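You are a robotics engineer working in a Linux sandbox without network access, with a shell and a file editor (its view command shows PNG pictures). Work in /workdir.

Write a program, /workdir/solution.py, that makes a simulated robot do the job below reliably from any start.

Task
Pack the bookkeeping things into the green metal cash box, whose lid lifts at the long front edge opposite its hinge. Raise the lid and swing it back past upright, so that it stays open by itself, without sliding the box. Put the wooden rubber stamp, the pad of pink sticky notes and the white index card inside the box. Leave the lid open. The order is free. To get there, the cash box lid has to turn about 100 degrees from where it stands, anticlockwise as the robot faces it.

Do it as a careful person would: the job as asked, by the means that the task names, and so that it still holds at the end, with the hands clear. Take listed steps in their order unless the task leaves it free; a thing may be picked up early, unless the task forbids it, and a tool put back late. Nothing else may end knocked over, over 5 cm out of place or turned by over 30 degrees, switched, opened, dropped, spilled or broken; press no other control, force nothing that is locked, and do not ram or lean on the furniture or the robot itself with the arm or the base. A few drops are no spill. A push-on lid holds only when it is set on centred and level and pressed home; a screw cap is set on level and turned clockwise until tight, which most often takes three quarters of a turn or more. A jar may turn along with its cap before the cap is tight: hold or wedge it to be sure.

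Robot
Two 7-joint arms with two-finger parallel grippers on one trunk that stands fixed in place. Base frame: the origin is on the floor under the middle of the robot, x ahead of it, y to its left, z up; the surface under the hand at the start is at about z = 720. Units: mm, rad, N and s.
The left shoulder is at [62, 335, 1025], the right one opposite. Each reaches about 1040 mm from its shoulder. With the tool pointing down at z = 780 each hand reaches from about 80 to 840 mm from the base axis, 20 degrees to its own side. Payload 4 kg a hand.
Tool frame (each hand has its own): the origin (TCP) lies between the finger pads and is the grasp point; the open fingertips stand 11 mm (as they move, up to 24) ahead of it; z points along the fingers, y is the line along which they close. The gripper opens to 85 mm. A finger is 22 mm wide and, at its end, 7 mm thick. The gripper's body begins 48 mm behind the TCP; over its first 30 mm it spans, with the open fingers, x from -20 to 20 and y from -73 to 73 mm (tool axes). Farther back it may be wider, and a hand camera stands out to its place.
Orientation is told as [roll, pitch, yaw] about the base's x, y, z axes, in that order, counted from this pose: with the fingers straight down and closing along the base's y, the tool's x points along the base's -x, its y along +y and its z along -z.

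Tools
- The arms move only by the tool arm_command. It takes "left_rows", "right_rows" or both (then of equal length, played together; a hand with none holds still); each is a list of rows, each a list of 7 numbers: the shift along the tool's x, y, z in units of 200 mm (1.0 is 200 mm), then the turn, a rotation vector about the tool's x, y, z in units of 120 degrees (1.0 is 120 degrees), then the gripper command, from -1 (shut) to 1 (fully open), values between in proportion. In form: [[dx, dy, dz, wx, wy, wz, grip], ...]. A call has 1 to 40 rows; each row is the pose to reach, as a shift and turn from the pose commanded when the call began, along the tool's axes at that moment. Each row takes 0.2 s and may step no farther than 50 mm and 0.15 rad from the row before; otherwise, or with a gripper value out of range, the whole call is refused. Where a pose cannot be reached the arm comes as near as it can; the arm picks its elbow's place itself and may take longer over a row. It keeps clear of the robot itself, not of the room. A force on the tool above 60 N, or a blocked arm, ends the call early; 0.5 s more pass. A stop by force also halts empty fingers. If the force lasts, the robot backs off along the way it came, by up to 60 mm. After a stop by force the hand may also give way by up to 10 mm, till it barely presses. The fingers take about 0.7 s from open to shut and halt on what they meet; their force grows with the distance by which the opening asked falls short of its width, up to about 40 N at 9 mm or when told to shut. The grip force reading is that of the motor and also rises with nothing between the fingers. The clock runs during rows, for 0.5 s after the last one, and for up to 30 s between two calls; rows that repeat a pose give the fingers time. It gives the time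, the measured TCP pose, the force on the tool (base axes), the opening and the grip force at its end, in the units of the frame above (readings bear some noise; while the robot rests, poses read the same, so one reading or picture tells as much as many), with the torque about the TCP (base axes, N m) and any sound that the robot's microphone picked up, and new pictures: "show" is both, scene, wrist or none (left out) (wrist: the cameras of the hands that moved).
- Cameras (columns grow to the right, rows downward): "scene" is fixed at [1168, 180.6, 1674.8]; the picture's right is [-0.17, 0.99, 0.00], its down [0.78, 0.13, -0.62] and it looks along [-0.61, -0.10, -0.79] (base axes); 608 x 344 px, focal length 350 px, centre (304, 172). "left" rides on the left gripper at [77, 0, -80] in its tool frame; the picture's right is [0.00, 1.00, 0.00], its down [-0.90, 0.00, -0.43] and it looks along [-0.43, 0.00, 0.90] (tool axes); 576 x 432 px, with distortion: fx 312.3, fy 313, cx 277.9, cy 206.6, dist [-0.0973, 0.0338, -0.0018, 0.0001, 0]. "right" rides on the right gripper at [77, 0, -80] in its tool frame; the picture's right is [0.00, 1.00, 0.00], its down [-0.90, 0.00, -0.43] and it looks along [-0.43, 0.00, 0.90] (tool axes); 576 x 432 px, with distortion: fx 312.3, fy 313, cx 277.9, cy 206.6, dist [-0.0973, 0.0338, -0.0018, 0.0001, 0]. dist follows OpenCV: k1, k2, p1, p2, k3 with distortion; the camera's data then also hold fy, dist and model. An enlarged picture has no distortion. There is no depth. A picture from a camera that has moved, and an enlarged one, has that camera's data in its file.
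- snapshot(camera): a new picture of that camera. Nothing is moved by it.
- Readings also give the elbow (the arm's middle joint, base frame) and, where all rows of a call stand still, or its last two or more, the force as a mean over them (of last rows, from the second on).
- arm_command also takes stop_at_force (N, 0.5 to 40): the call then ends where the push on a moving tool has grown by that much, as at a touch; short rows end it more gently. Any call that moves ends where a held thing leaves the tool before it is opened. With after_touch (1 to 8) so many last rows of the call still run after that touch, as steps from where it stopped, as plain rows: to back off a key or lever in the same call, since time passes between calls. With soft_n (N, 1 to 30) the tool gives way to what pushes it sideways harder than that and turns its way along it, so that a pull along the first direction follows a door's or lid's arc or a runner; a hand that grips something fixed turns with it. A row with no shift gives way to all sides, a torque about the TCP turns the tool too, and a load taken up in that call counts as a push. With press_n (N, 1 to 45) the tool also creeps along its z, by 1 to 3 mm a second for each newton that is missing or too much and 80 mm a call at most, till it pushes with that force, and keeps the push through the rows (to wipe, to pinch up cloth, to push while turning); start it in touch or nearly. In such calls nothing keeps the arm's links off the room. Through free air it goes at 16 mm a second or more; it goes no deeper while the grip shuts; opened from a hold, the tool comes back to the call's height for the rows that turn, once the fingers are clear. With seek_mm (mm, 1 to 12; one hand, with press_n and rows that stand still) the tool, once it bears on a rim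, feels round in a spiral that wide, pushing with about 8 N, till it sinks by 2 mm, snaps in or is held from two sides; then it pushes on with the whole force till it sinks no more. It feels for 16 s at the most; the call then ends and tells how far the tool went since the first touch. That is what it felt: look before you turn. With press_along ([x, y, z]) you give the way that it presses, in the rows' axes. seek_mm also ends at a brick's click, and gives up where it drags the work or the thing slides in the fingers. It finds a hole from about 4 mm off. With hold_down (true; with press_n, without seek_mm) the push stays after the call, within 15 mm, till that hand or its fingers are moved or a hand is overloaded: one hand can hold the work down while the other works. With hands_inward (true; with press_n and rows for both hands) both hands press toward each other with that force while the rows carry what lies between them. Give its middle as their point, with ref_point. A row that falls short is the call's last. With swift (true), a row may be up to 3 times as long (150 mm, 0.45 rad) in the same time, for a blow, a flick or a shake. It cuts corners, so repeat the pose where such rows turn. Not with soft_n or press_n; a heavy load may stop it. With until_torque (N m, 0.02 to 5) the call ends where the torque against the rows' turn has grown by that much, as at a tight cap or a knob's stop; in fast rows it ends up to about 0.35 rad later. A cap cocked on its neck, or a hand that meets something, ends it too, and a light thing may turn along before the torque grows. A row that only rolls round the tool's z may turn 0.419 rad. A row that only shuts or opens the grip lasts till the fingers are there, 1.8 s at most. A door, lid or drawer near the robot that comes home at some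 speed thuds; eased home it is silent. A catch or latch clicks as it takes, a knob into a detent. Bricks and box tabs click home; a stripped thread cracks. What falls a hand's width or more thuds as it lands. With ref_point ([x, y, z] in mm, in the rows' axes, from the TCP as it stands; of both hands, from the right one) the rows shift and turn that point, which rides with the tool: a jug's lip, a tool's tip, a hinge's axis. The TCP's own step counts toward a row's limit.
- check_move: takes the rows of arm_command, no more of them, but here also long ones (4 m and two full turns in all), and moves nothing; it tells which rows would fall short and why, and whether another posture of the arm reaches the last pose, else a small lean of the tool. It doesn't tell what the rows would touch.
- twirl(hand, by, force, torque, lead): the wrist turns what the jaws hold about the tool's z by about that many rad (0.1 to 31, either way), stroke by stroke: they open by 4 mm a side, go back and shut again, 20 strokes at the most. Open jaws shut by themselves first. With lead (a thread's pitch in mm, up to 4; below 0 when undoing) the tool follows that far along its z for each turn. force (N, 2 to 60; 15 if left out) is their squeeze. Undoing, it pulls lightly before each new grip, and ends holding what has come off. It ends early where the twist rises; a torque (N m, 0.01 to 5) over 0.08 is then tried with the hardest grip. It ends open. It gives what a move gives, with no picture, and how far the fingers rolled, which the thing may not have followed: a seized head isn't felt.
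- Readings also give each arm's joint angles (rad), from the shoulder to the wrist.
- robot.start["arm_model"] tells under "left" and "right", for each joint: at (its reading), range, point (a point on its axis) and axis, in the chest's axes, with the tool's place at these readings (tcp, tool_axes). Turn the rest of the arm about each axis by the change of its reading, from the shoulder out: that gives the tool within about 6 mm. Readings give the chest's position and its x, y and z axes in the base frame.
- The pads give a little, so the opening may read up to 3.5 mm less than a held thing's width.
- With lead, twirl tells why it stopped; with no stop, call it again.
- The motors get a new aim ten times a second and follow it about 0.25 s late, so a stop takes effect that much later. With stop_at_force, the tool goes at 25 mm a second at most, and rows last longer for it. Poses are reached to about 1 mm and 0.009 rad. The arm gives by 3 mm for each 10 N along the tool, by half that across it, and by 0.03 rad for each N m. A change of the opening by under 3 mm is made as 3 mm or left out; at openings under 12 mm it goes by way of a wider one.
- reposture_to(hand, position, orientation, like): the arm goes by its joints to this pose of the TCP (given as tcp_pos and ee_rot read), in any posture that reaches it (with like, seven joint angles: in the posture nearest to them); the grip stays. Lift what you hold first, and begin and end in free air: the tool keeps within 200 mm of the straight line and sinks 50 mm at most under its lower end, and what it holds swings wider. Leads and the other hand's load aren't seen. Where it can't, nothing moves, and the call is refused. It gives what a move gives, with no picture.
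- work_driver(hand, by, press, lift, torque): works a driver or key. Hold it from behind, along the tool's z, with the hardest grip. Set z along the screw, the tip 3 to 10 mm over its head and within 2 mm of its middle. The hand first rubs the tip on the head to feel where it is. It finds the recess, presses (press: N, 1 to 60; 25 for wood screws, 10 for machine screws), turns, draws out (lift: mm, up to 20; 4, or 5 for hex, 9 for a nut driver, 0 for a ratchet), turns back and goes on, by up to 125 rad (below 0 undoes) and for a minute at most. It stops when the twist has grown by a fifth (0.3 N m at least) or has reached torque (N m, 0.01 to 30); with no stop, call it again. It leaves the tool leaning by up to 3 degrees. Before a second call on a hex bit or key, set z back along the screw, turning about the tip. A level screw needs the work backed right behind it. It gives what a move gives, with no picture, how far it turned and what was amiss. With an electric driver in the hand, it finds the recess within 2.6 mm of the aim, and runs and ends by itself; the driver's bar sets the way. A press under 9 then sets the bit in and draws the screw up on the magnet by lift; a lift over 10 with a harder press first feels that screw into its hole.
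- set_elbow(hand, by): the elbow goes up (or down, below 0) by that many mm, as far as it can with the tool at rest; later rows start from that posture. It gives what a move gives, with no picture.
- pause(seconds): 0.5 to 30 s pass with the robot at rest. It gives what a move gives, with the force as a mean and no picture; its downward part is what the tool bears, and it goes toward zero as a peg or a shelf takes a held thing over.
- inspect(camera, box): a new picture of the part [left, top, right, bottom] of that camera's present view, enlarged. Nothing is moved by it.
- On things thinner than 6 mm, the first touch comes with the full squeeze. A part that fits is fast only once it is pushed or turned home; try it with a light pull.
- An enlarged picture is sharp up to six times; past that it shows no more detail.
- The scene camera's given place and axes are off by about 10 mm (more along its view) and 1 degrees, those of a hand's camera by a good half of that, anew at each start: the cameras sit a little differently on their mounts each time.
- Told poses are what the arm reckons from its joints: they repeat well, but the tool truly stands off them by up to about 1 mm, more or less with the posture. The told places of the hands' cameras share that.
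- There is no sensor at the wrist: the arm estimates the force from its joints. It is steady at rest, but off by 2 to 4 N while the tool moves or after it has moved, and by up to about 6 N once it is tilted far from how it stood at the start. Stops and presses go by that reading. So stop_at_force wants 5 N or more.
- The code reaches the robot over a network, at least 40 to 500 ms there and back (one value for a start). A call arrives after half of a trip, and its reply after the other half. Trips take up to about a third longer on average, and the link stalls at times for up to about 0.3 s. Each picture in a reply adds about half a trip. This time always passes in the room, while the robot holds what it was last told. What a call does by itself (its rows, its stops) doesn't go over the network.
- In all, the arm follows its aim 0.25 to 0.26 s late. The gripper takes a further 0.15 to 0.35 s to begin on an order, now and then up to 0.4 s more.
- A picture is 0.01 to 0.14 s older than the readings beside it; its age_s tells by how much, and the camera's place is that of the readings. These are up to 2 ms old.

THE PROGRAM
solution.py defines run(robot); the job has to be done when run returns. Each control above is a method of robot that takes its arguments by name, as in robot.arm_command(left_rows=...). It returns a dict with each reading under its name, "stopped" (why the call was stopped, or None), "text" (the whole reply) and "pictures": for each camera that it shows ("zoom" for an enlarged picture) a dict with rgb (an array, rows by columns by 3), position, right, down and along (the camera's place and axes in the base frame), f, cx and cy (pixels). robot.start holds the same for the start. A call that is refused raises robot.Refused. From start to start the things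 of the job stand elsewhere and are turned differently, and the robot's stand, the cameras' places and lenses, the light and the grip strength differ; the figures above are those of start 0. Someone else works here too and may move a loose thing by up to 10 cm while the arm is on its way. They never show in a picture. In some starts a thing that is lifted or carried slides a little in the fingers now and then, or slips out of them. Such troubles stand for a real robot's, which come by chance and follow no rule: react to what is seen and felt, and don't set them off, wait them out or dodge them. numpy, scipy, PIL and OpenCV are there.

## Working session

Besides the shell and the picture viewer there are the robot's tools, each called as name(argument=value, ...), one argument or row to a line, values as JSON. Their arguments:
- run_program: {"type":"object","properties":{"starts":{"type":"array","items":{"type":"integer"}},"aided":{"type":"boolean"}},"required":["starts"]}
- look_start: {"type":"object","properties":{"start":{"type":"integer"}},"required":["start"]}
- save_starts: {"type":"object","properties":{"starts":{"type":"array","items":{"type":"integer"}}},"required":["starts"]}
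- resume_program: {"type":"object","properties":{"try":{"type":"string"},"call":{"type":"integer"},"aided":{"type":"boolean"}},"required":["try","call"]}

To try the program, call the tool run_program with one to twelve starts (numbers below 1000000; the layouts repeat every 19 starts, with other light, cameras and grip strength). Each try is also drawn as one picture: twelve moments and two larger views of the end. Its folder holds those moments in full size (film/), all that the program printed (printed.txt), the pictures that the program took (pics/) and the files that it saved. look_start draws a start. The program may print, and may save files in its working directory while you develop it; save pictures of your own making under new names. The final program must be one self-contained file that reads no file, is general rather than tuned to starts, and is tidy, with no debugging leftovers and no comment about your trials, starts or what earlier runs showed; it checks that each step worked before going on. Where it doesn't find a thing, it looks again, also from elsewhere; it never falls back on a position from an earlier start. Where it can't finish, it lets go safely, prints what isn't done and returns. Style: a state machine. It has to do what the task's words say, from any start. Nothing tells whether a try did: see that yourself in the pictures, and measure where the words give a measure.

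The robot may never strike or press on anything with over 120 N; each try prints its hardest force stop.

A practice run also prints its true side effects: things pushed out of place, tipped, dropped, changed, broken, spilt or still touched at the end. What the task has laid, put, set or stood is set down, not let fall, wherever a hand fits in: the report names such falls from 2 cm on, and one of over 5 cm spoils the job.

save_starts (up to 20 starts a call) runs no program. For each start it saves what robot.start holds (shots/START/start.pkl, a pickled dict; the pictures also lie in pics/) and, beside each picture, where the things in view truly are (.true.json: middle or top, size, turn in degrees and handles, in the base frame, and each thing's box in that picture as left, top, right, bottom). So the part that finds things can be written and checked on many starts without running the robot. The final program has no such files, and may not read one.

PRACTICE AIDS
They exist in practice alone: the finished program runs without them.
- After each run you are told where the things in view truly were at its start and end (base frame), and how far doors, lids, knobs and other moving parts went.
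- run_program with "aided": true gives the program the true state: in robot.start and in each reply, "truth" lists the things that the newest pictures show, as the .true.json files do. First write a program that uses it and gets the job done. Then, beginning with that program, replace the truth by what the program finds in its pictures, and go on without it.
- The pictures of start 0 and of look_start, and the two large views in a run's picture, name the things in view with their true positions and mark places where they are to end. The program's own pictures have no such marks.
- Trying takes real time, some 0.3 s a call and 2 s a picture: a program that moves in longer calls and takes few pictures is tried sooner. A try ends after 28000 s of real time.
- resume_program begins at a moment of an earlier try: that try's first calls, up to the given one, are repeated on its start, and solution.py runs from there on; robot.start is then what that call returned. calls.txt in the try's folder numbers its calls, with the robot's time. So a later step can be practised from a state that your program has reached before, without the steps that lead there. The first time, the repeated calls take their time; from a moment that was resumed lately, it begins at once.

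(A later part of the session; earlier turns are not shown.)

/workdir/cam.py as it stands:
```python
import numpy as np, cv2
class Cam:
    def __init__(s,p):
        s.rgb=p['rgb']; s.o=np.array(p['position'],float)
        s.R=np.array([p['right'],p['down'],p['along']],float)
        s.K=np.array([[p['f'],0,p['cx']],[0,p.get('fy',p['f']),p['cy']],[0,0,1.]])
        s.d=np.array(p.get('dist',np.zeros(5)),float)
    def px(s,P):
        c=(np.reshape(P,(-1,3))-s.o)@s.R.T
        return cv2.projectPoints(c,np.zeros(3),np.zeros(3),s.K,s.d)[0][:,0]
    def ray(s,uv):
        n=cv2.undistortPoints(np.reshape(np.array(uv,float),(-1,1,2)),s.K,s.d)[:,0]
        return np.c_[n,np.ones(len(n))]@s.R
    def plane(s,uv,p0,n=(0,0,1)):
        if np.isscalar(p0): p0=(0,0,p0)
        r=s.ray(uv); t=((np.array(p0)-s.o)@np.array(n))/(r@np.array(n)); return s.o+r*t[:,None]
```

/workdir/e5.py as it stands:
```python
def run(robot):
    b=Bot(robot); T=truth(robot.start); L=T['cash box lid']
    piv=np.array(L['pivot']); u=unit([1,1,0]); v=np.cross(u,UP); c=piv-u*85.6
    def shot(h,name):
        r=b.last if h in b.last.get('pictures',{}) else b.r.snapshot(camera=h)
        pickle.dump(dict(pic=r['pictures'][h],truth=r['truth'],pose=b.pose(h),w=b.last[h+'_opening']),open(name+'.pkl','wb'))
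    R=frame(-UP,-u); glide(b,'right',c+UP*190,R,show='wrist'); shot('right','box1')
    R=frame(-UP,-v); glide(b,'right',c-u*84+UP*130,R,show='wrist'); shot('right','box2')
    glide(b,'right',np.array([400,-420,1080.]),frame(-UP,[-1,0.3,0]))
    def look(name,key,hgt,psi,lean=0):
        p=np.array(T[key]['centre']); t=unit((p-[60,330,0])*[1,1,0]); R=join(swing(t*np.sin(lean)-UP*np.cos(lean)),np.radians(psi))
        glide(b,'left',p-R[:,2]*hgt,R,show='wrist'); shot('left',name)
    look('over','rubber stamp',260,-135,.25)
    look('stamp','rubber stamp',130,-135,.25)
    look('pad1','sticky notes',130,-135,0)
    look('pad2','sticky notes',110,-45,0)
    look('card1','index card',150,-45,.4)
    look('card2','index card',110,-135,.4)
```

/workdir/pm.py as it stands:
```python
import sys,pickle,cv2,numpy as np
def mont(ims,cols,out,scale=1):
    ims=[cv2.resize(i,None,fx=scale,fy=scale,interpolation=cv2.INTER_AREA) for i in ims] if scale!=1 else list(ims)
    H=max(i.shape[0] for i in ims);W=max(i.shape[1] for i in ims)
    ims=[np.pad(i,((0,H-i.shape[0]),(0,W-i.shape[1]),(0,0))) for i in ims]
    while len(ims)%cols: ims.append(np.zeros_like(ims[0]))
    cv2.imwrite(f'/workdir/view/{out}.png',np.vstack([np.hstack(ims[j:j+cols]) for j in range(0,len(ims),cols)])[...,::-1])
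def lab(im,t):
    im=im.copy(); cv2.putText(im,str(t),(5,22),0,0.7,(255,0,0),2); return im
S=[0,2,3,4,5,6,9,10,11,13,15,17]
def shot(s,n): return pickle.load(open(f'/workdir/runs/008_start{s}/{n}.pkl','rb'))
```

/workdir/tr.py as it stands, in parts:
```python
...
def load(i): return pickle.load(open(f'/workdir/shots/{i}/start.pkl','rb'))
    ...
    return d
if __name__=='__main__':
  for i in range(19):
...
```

View /workdir/view/a.png

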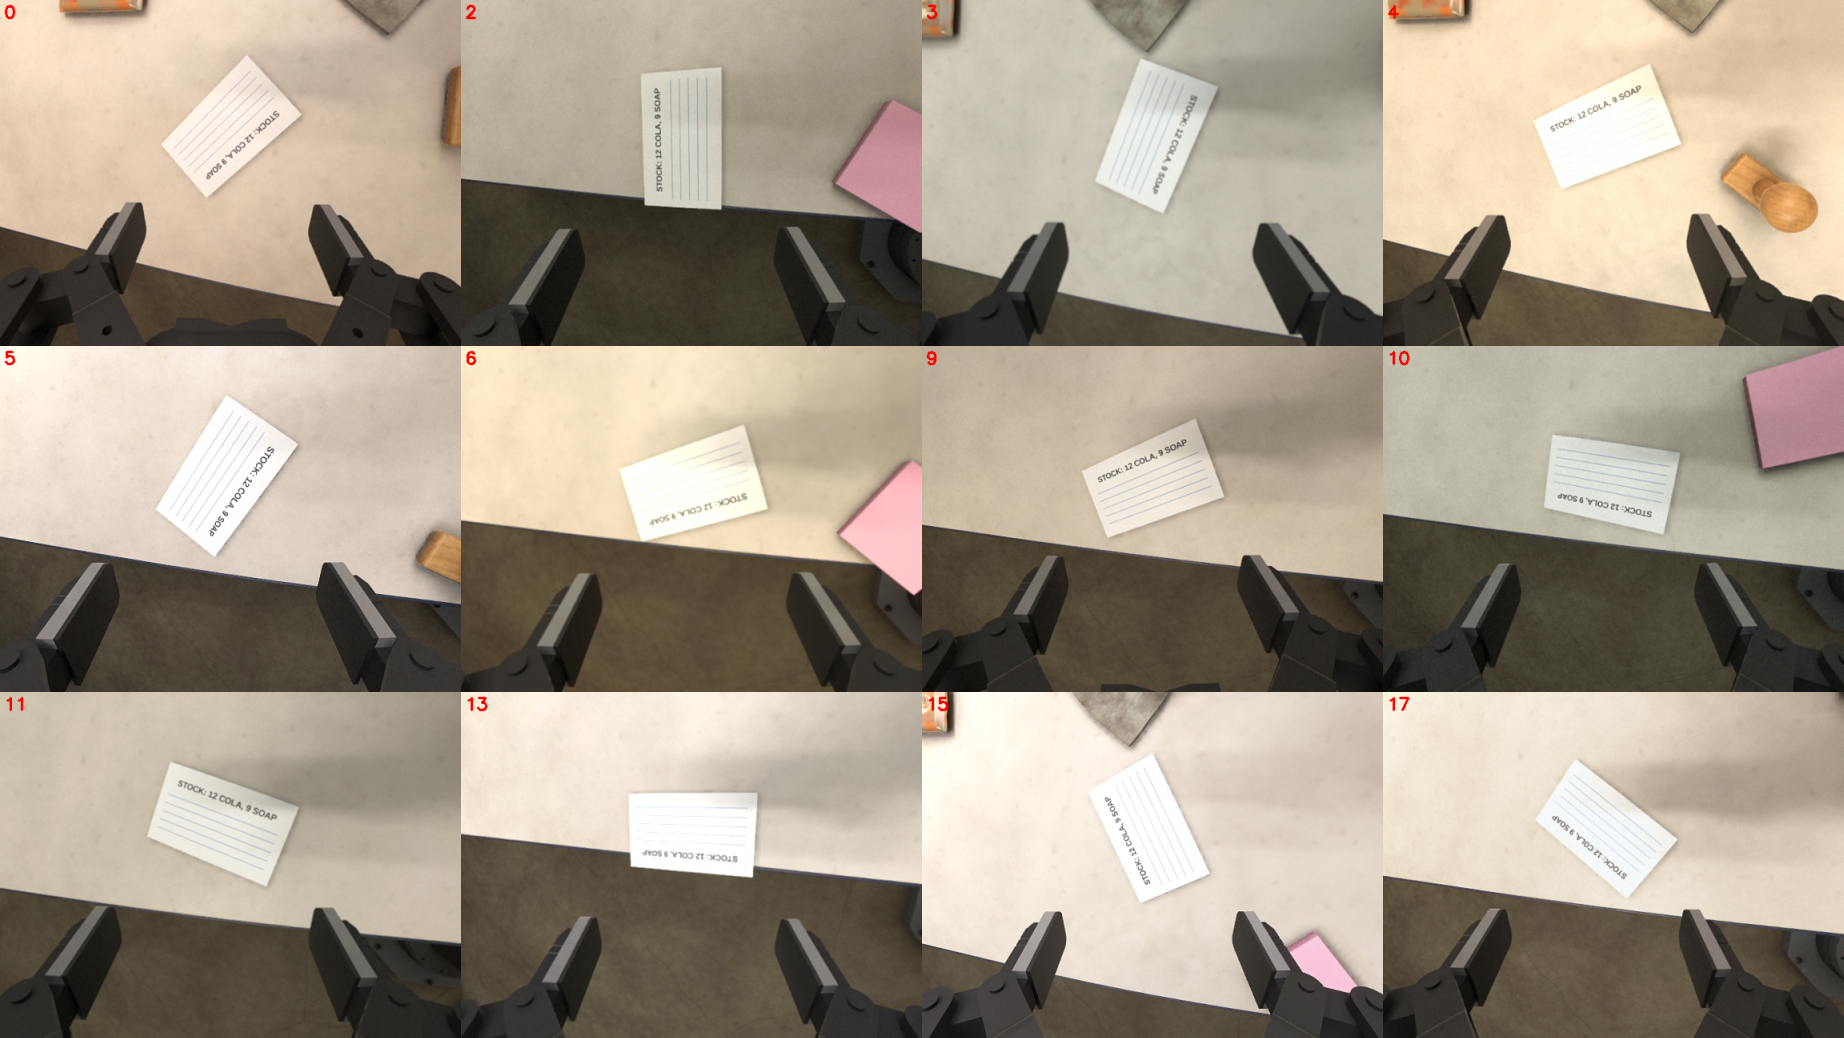

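View /workdir/view/b.png

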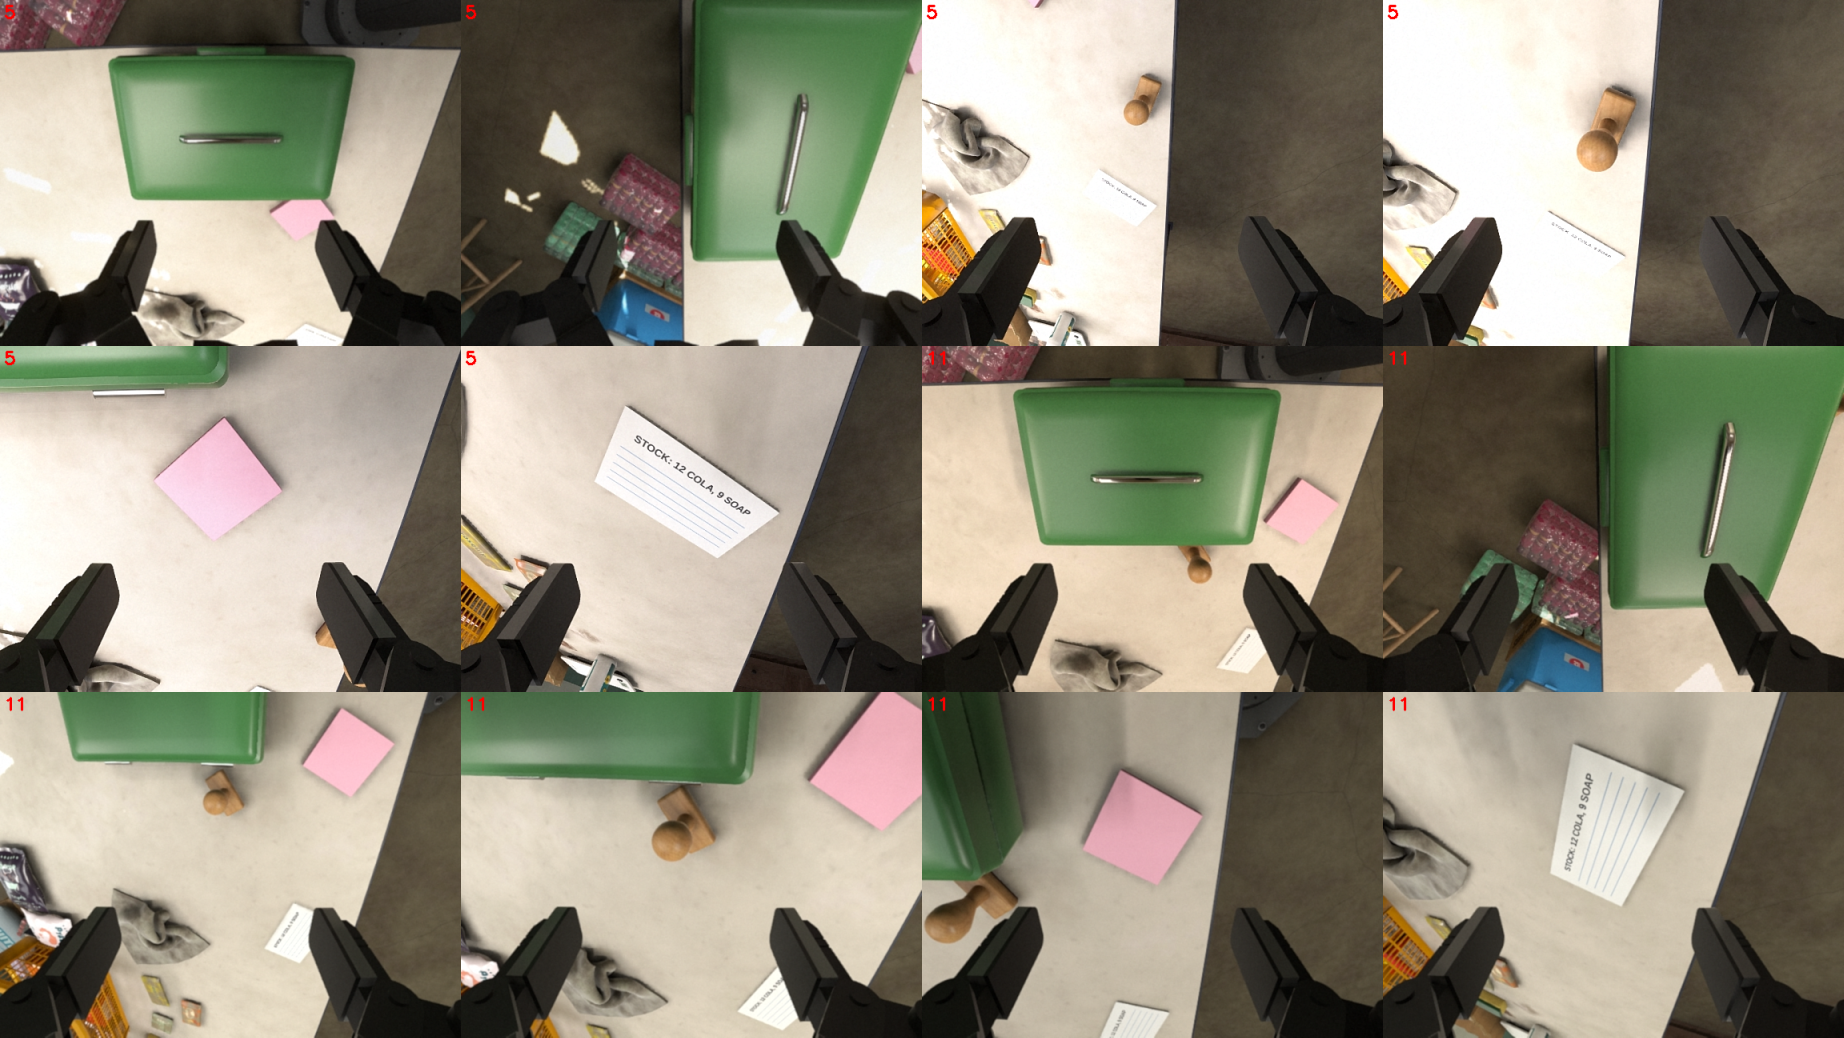

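```bash
cd /workdir; cat > ba.py <<'E'
from pm import *
from cam import Cam
from scipy.spatial.transform import Rotation as Rot
from scipy.optimize import least_squares
from scipy.ndimage import map_coordinates
np.set_printoptions(precision=2,suppress=True,linewidth=200)
def corrected(p,x):
    c=Cam(p); c.o=c.o+c.R.T@x[:3]; c.R=Rot.from_rotvec(x[3:6]).as_matrix().T@c.R
    if len(x)>6: c.K=c.K.copy(); c.K[0,0]*=1+x[6]; c.K[1,1]*=1+x[6]
    return c
def rect(x,y,a,l,w,z,n=14):
    e=np.array([np.cos(a),np.sin(a),0]);f=np.array([-e[1],e[0],0]);t=np.linspace(-.85,.85,n)[:,None];c=np.array([x,y,z])
    P=np.vstack([c+e*l/2+f*t*w/2,c-e*l/2+f*t*w/2,c+f*w/2+e*t*l/2,c-f*w/2+e*t*l/2]);N=np.repeat([e,-e,f,-f],n,0);return P,N
def snap(F,c,P,N,r):
    p=c.px(P); t=c.px(P+np.cross(N,[0,0,1]))-p; n=np.c_[t[:,1],-t[:,0]]; n/=np.linalg.norm(n,axis=1)[:,None]; n*=np.sign(((c.px(P+N)-p)*n).sum(1))[:,None]
    s=np.arange(-r-1,r+1.01,.25); q=p[:,None]+n[:,None]*s[None,:,None]
    f=map_coordinates(F,[q[...,1],q[...,0]],order=1,mode='nearest'); g=f[:,:-8]-f[:,8:]; k=g.argmax(1)
    return p+n*s[4:-4][k][:,None],n,g.max(1)
def solve(s,focal=False):
    names=['pad1','pad2','card1','card2']; sh={n:shot(s,n) for n in names}
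    T={t['name']:t for n in names for t in sh[n]['truth']}
    o=lambda t:[*t['centre'][:2],np.radians(t['yaw'])]
    x0=np.r_[o(T['sticky notes']),o(T['index card']),np.zeros(7 if focal else 6)]; x=x0.copy()
    F={}
    for n in names:
        im=np.log(cv2.GaussianBlur(sh[n]['pic']['rgb'].astype(np.float32),(0,0),.8)+10)
        F[n]=(im[...,0]+im[...,2])/2-im[...,1] if 'pad' in n else im[...,2]
    def model(x,n):
        if 'card' in n: return rect(*x[3:6],127,76,721.5)
        P,N=rect(*x[:3],76,76,730); o=sh[n]['pic']['position']; vis=((o-P)*N).sum(1)>0; P[vis,2]=720; return P,N
    for r in (25,20,12,8,4,3,2,2):
        obs={n:snap(F[n],corrected(sh[n]['pic'],x[6:]),*model(x,n),r) for n in names}
        def res(x):
            return np.concatenate([((corrected(sh[n]['pic'],x[6:]).px(model(x,n)[0])-obs[n][0])*obs[n][1]).sum(1)*.3 for n in names]+[(x-x0)[:6]/[.6,.6,.01,.6,.6,.01]])
        R=least_squares(res,x,loss='soft_l1',f_scale=.3,x_scale=np.r_[1,1,.01,1,1,.01,1,1,1,.01,.01,.01,.01][:len(x)]); x=R.x
    return x[6:],np.median(np.abs(R.fun))/.3,(x-x0)[:6]
if __name__=='__main__':
    out={}
    for s in S:
        x,e,d=solve(s); xf,ef,_=solve(s,True); out[s]=x; print(s,x[:3],np.degrees(x[3:]),round(e,2),d[[0,1,3,4]],'| f',round(xf[6],3),xf[:3],round(ef,2))
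    pickle.dump(out,open('cal.pkl','wb'))
E
python3 ba.py; python3 -c "
from pm import *
mont([cv2.resize(np.clip(shot(s,'pad2')['pic']['rgb'][230:432,a:a+220]*1.0,0,255).astype(np.uint8),None,fx=4,fy=4,interpolation=cv2.INTER_CUBIC) for s,a in ((0,10),(4,356))],2,'a')"
```

```text
0 [-6.18  2.07 -9.52] [-0.51  0.89 -0.74] 0.26 [-0.35  0.06 -0.21  0.51] | f -0.008 [-6.27  1.66 -7.73] 0.26
2 [ 4.24 -3.55  9.2 ] [ 0.29 -0.49  0.81] 0.26 [-0.23 -0.12 -0.05 -0.58] | f 0.003 [ 4.28 -3.47  8.65] 0.26
3 [-7.19 -2.12  6.6 ] [ 0.42 -0.14 -0.09] 0.26 [ 0.57 -0.62  1.69 -0.78] | f 0.006 [-7.08 -2.14  5.26] 0.25
4 [-0.18  0.55  1.39] [-0.29  1.05  0.51] 0.27 [-0.49  1.03  1.23 -0.39] | f -0.024 [-0.53 -0.5   6.45] 0.48
5 [ 2.08  3.95 13.61] [0.81 0.3  0.12] 0.25 [-0.54 -0.21  0.08  0.03] | f -0.001 [ 2.04  3.88 13.88] 0.25
6 [-2.96 -4.34  6.91] [ 0.14 -0.7   0.19] 0.26 [ 0.07  1.42 -0.49  0.49] | f 0.009 [-3.01 -3.84  4.94] 0.25
9 [-5.17  1.77 -4.26] [0.11 0.31 0.26] 0.25 [-0.17  0.33  0.97 -0.08] | f -0.006 [-5.25  1.39 -3.02] 0.25
10 [-2.23 -1.37 -1.82] [-0.04  0.38 -0.06] 0.25 [-0.35  0.14 -0.03  0.27] | f 0.006 [-2.25 -1.12 -3.17] 0.25
11 [4.3  0.82 8.29] [-0.06 -0.24 -0.47] 0.25 [ 0.52 -0.87  0.51  0.15] | f 0.028 [4.23 1.89 2.52] 0.25
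13 [-2.58 -5.92 -0.9 ] [ 0.01 -0.1  -0.5 ] 0.25 [ 0.04 -0.04  0.11  0.06] | f 0.013 [-2.7  -5.51 -3.67] 0.25
15 [ 0.54 -2.94 -5.48] [ 0.33 -0.75 -0.05] 0.25 [ 0.05 -0.23  1.57 -0.15] | f 0.02 [  0.05  -2.29 -10.01] 0.25
17 [ 5.19 -3.31 -5.51] [-0.16 -0.06  0.06] 0.24 [ 0.09 -0.39  0.81 -0.55] | f 0.005 [ 5.18 -3.18 -6.61] 0.24
```

View /workdir/view/a.png

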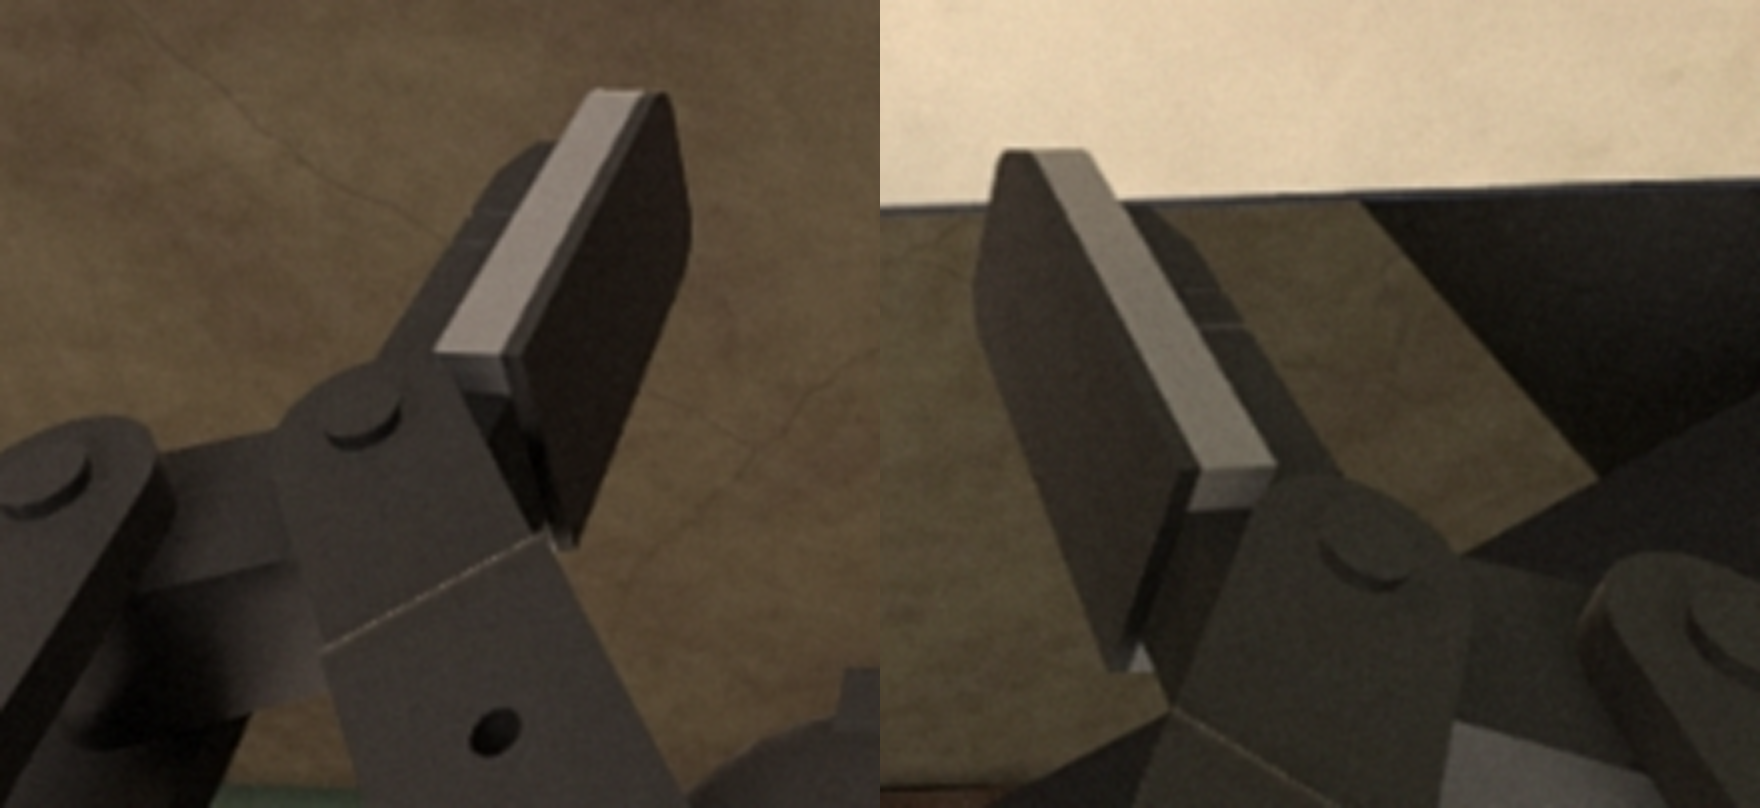

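```bash
cd /workdir; cat > fm.py <<'E'
from ba import *
cal=pickle.load(open('cal.pkl','rb'))
W=np.full((900,1800,3),255,np.uint8)
rng=np.random.default_rng(0)
for s in S:
    col=[int(c) for c in rng.integers(0,200,3)]
    for n in ('pad1','card2','stamp','over'):
        d=shot(s,n); c=corrected(d['pic'],cal[s]); p,R=d['pose']
        c0=Cam(d['pic'])
        # tool frame from nominal mount
        Rn=np.array([[0,1,0],[-.9035,0,-.4286],[-.4286,0,.9035]]); R=c0.R.T@Rn; p=c0.o-R@[76.8,0,-79.6]
        g=cv2.GaussianBlur(d['pic']['rgb'].max(2).astype(np.float32),(0,0),.7)
        g2=cv2.resize(g,None,fx=3,fy=3,interpolation=cv2.INTER_LINEAR)
        mx=cv2.dilate(g2,np.ones((15,15)));mn=cv2.erode(g2,np.ones((15,15)))
        m=(g2<(mx+mn)/2).astype(np.uint8); e=(m>cv2.erode(m,np.ones((3,3))))&(mx>150)&(mn<70); e[:720]=0
        yy,xx=np.nonzero(e); uv=np.c_[(xx-1)/3,(yy-1)/3]
        if not len(uv): continue
        o=R.T@(c.o-p); r=c.ray(uv)@R
        for sg in(-1,1):
            k=r[:,1]*sg>0.1; rr=r[k]
            P=o+rr*((sg*d['w']/2-o[1])/rr[:,1])[:,None]
            for x,z in P[::3,[0,2]]:
                if abs(x)<22 and -35<z<22: W[int(np.clip(300-z*15,0,899)),int(np.clip(350+x*15,0,1799))]=col
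            P=o+rr*((9-o[0])/rr[:,0])[:,None]
            for y,z in P[::3,[1,2]]:
                if 30<abs(y)<85 and -35<z<22: W[int(np.clip(300-z*15,0,899)),int(np.clip(800+(abs(y)-30)*15,0,1799))]=col
for z in range(-35,21,5): cv2.line(W,(0,300-z*15),(1800,300-z*15),(230,230,230)); cv2.putText(W,str(z),(0,300-z*15),0,.5,0)
for x in range(-20,21,5): cv2.line(W,(350+x*15,0),(350+x*15,900),(230,230,230)); cv2.putText(W,str(x),(350+x*15,890),0,.5,0)
for y in range(30,86,5): cv2.line(W,(800+(y-30)*15,0),(800+(y-30)*15,900),(230,230,230)); cv2.putText(W,str(y),(800+(y-30)*15,890),0,.5,0)
cv2.imwrite('view/a.png',W)
E
python3 fm.py
```

```text
(no output)
```

View /workdir/view/a.png

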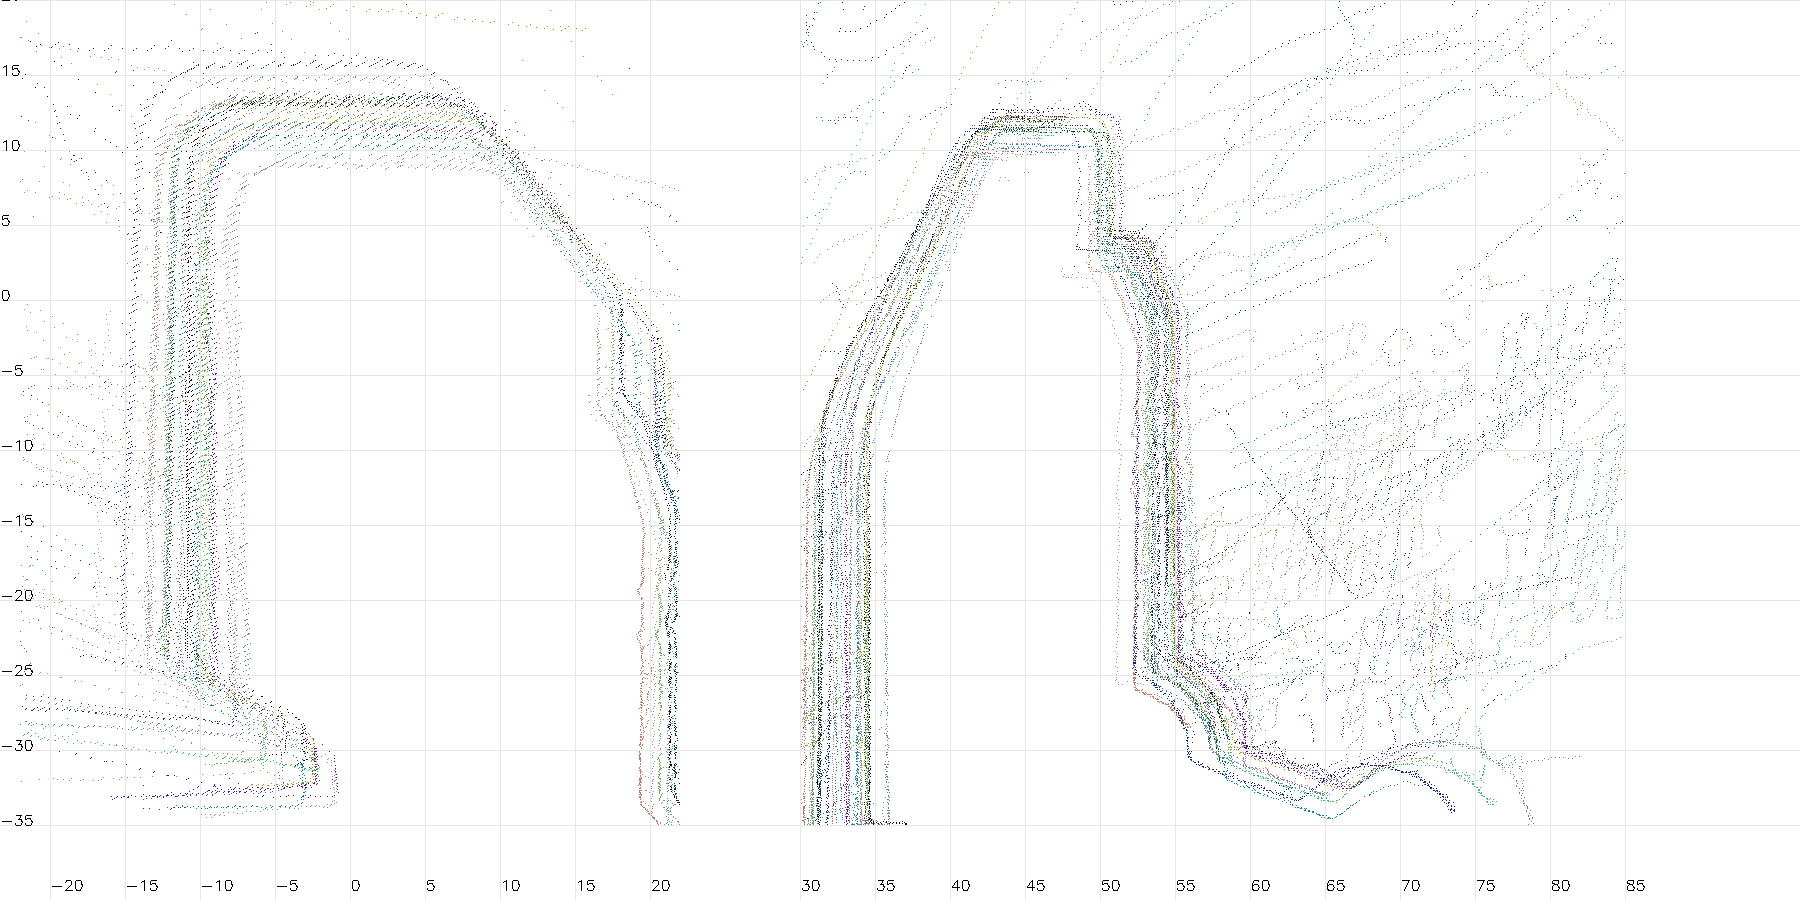

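```bash
cd /workdir; python3 - <<'E'
from ba import *
cal=pickle.load(open('cal.pkl','rb'))
ims=[]
for s,n in ((0,'stamp'),(2,'stamp'),(9,'stamp'),(6,'stamp'),(13,'pad1'),(4,'card1'),(11,'pad1'),(17,'stamp')):
    d=shot(s,n); c=corrected(d['pic'],cal[s]); T={t['name']:t for t in shot(s,'stamp')['truth']}['rubber stamp']
    o=np.array(T['centre']); o[2]=720; a=np.radians(T['yaw']); e=np.array([np.cos(a),np.sin(a),0]); f=np.cross([0,0,1],e)
    m=c.px(o+[0,0,40])[0]; k=3.5; x0,y0=m-65
    im=cv2.warpAffine(c.rgb,np.array([[k,0,-x0*k],[0,k,-y0*k]]),(455,455),flags=cv2.INTER_CUBIC)
    P=lambda X:np.round((c.px(X)-[x0,y0])*k).astype(np.int32)
    for z in (0,22): cv2.polylines(im,[P([o+e*31*i+f*16*j+[0,0,z] for i,j in((1,1),(1,-1),(-1,-1),(-1,1))])],True,(0,0,255))
    for z in range(0,80,10): cv2.circle(im,tuple(map(int,P(o+[0,0,z])[0])),2,(0,255,0),-1)
    cv2.circle(im,tuple(map(int,P(o+[0,0,61])[0])),int(17*312*k/((o+[0,0,61]-c.o)@c.R[2])),(255,0,0),1)
    ims.append(im)
mont(ims,4,'a')
E
```

```text
(no output)
```

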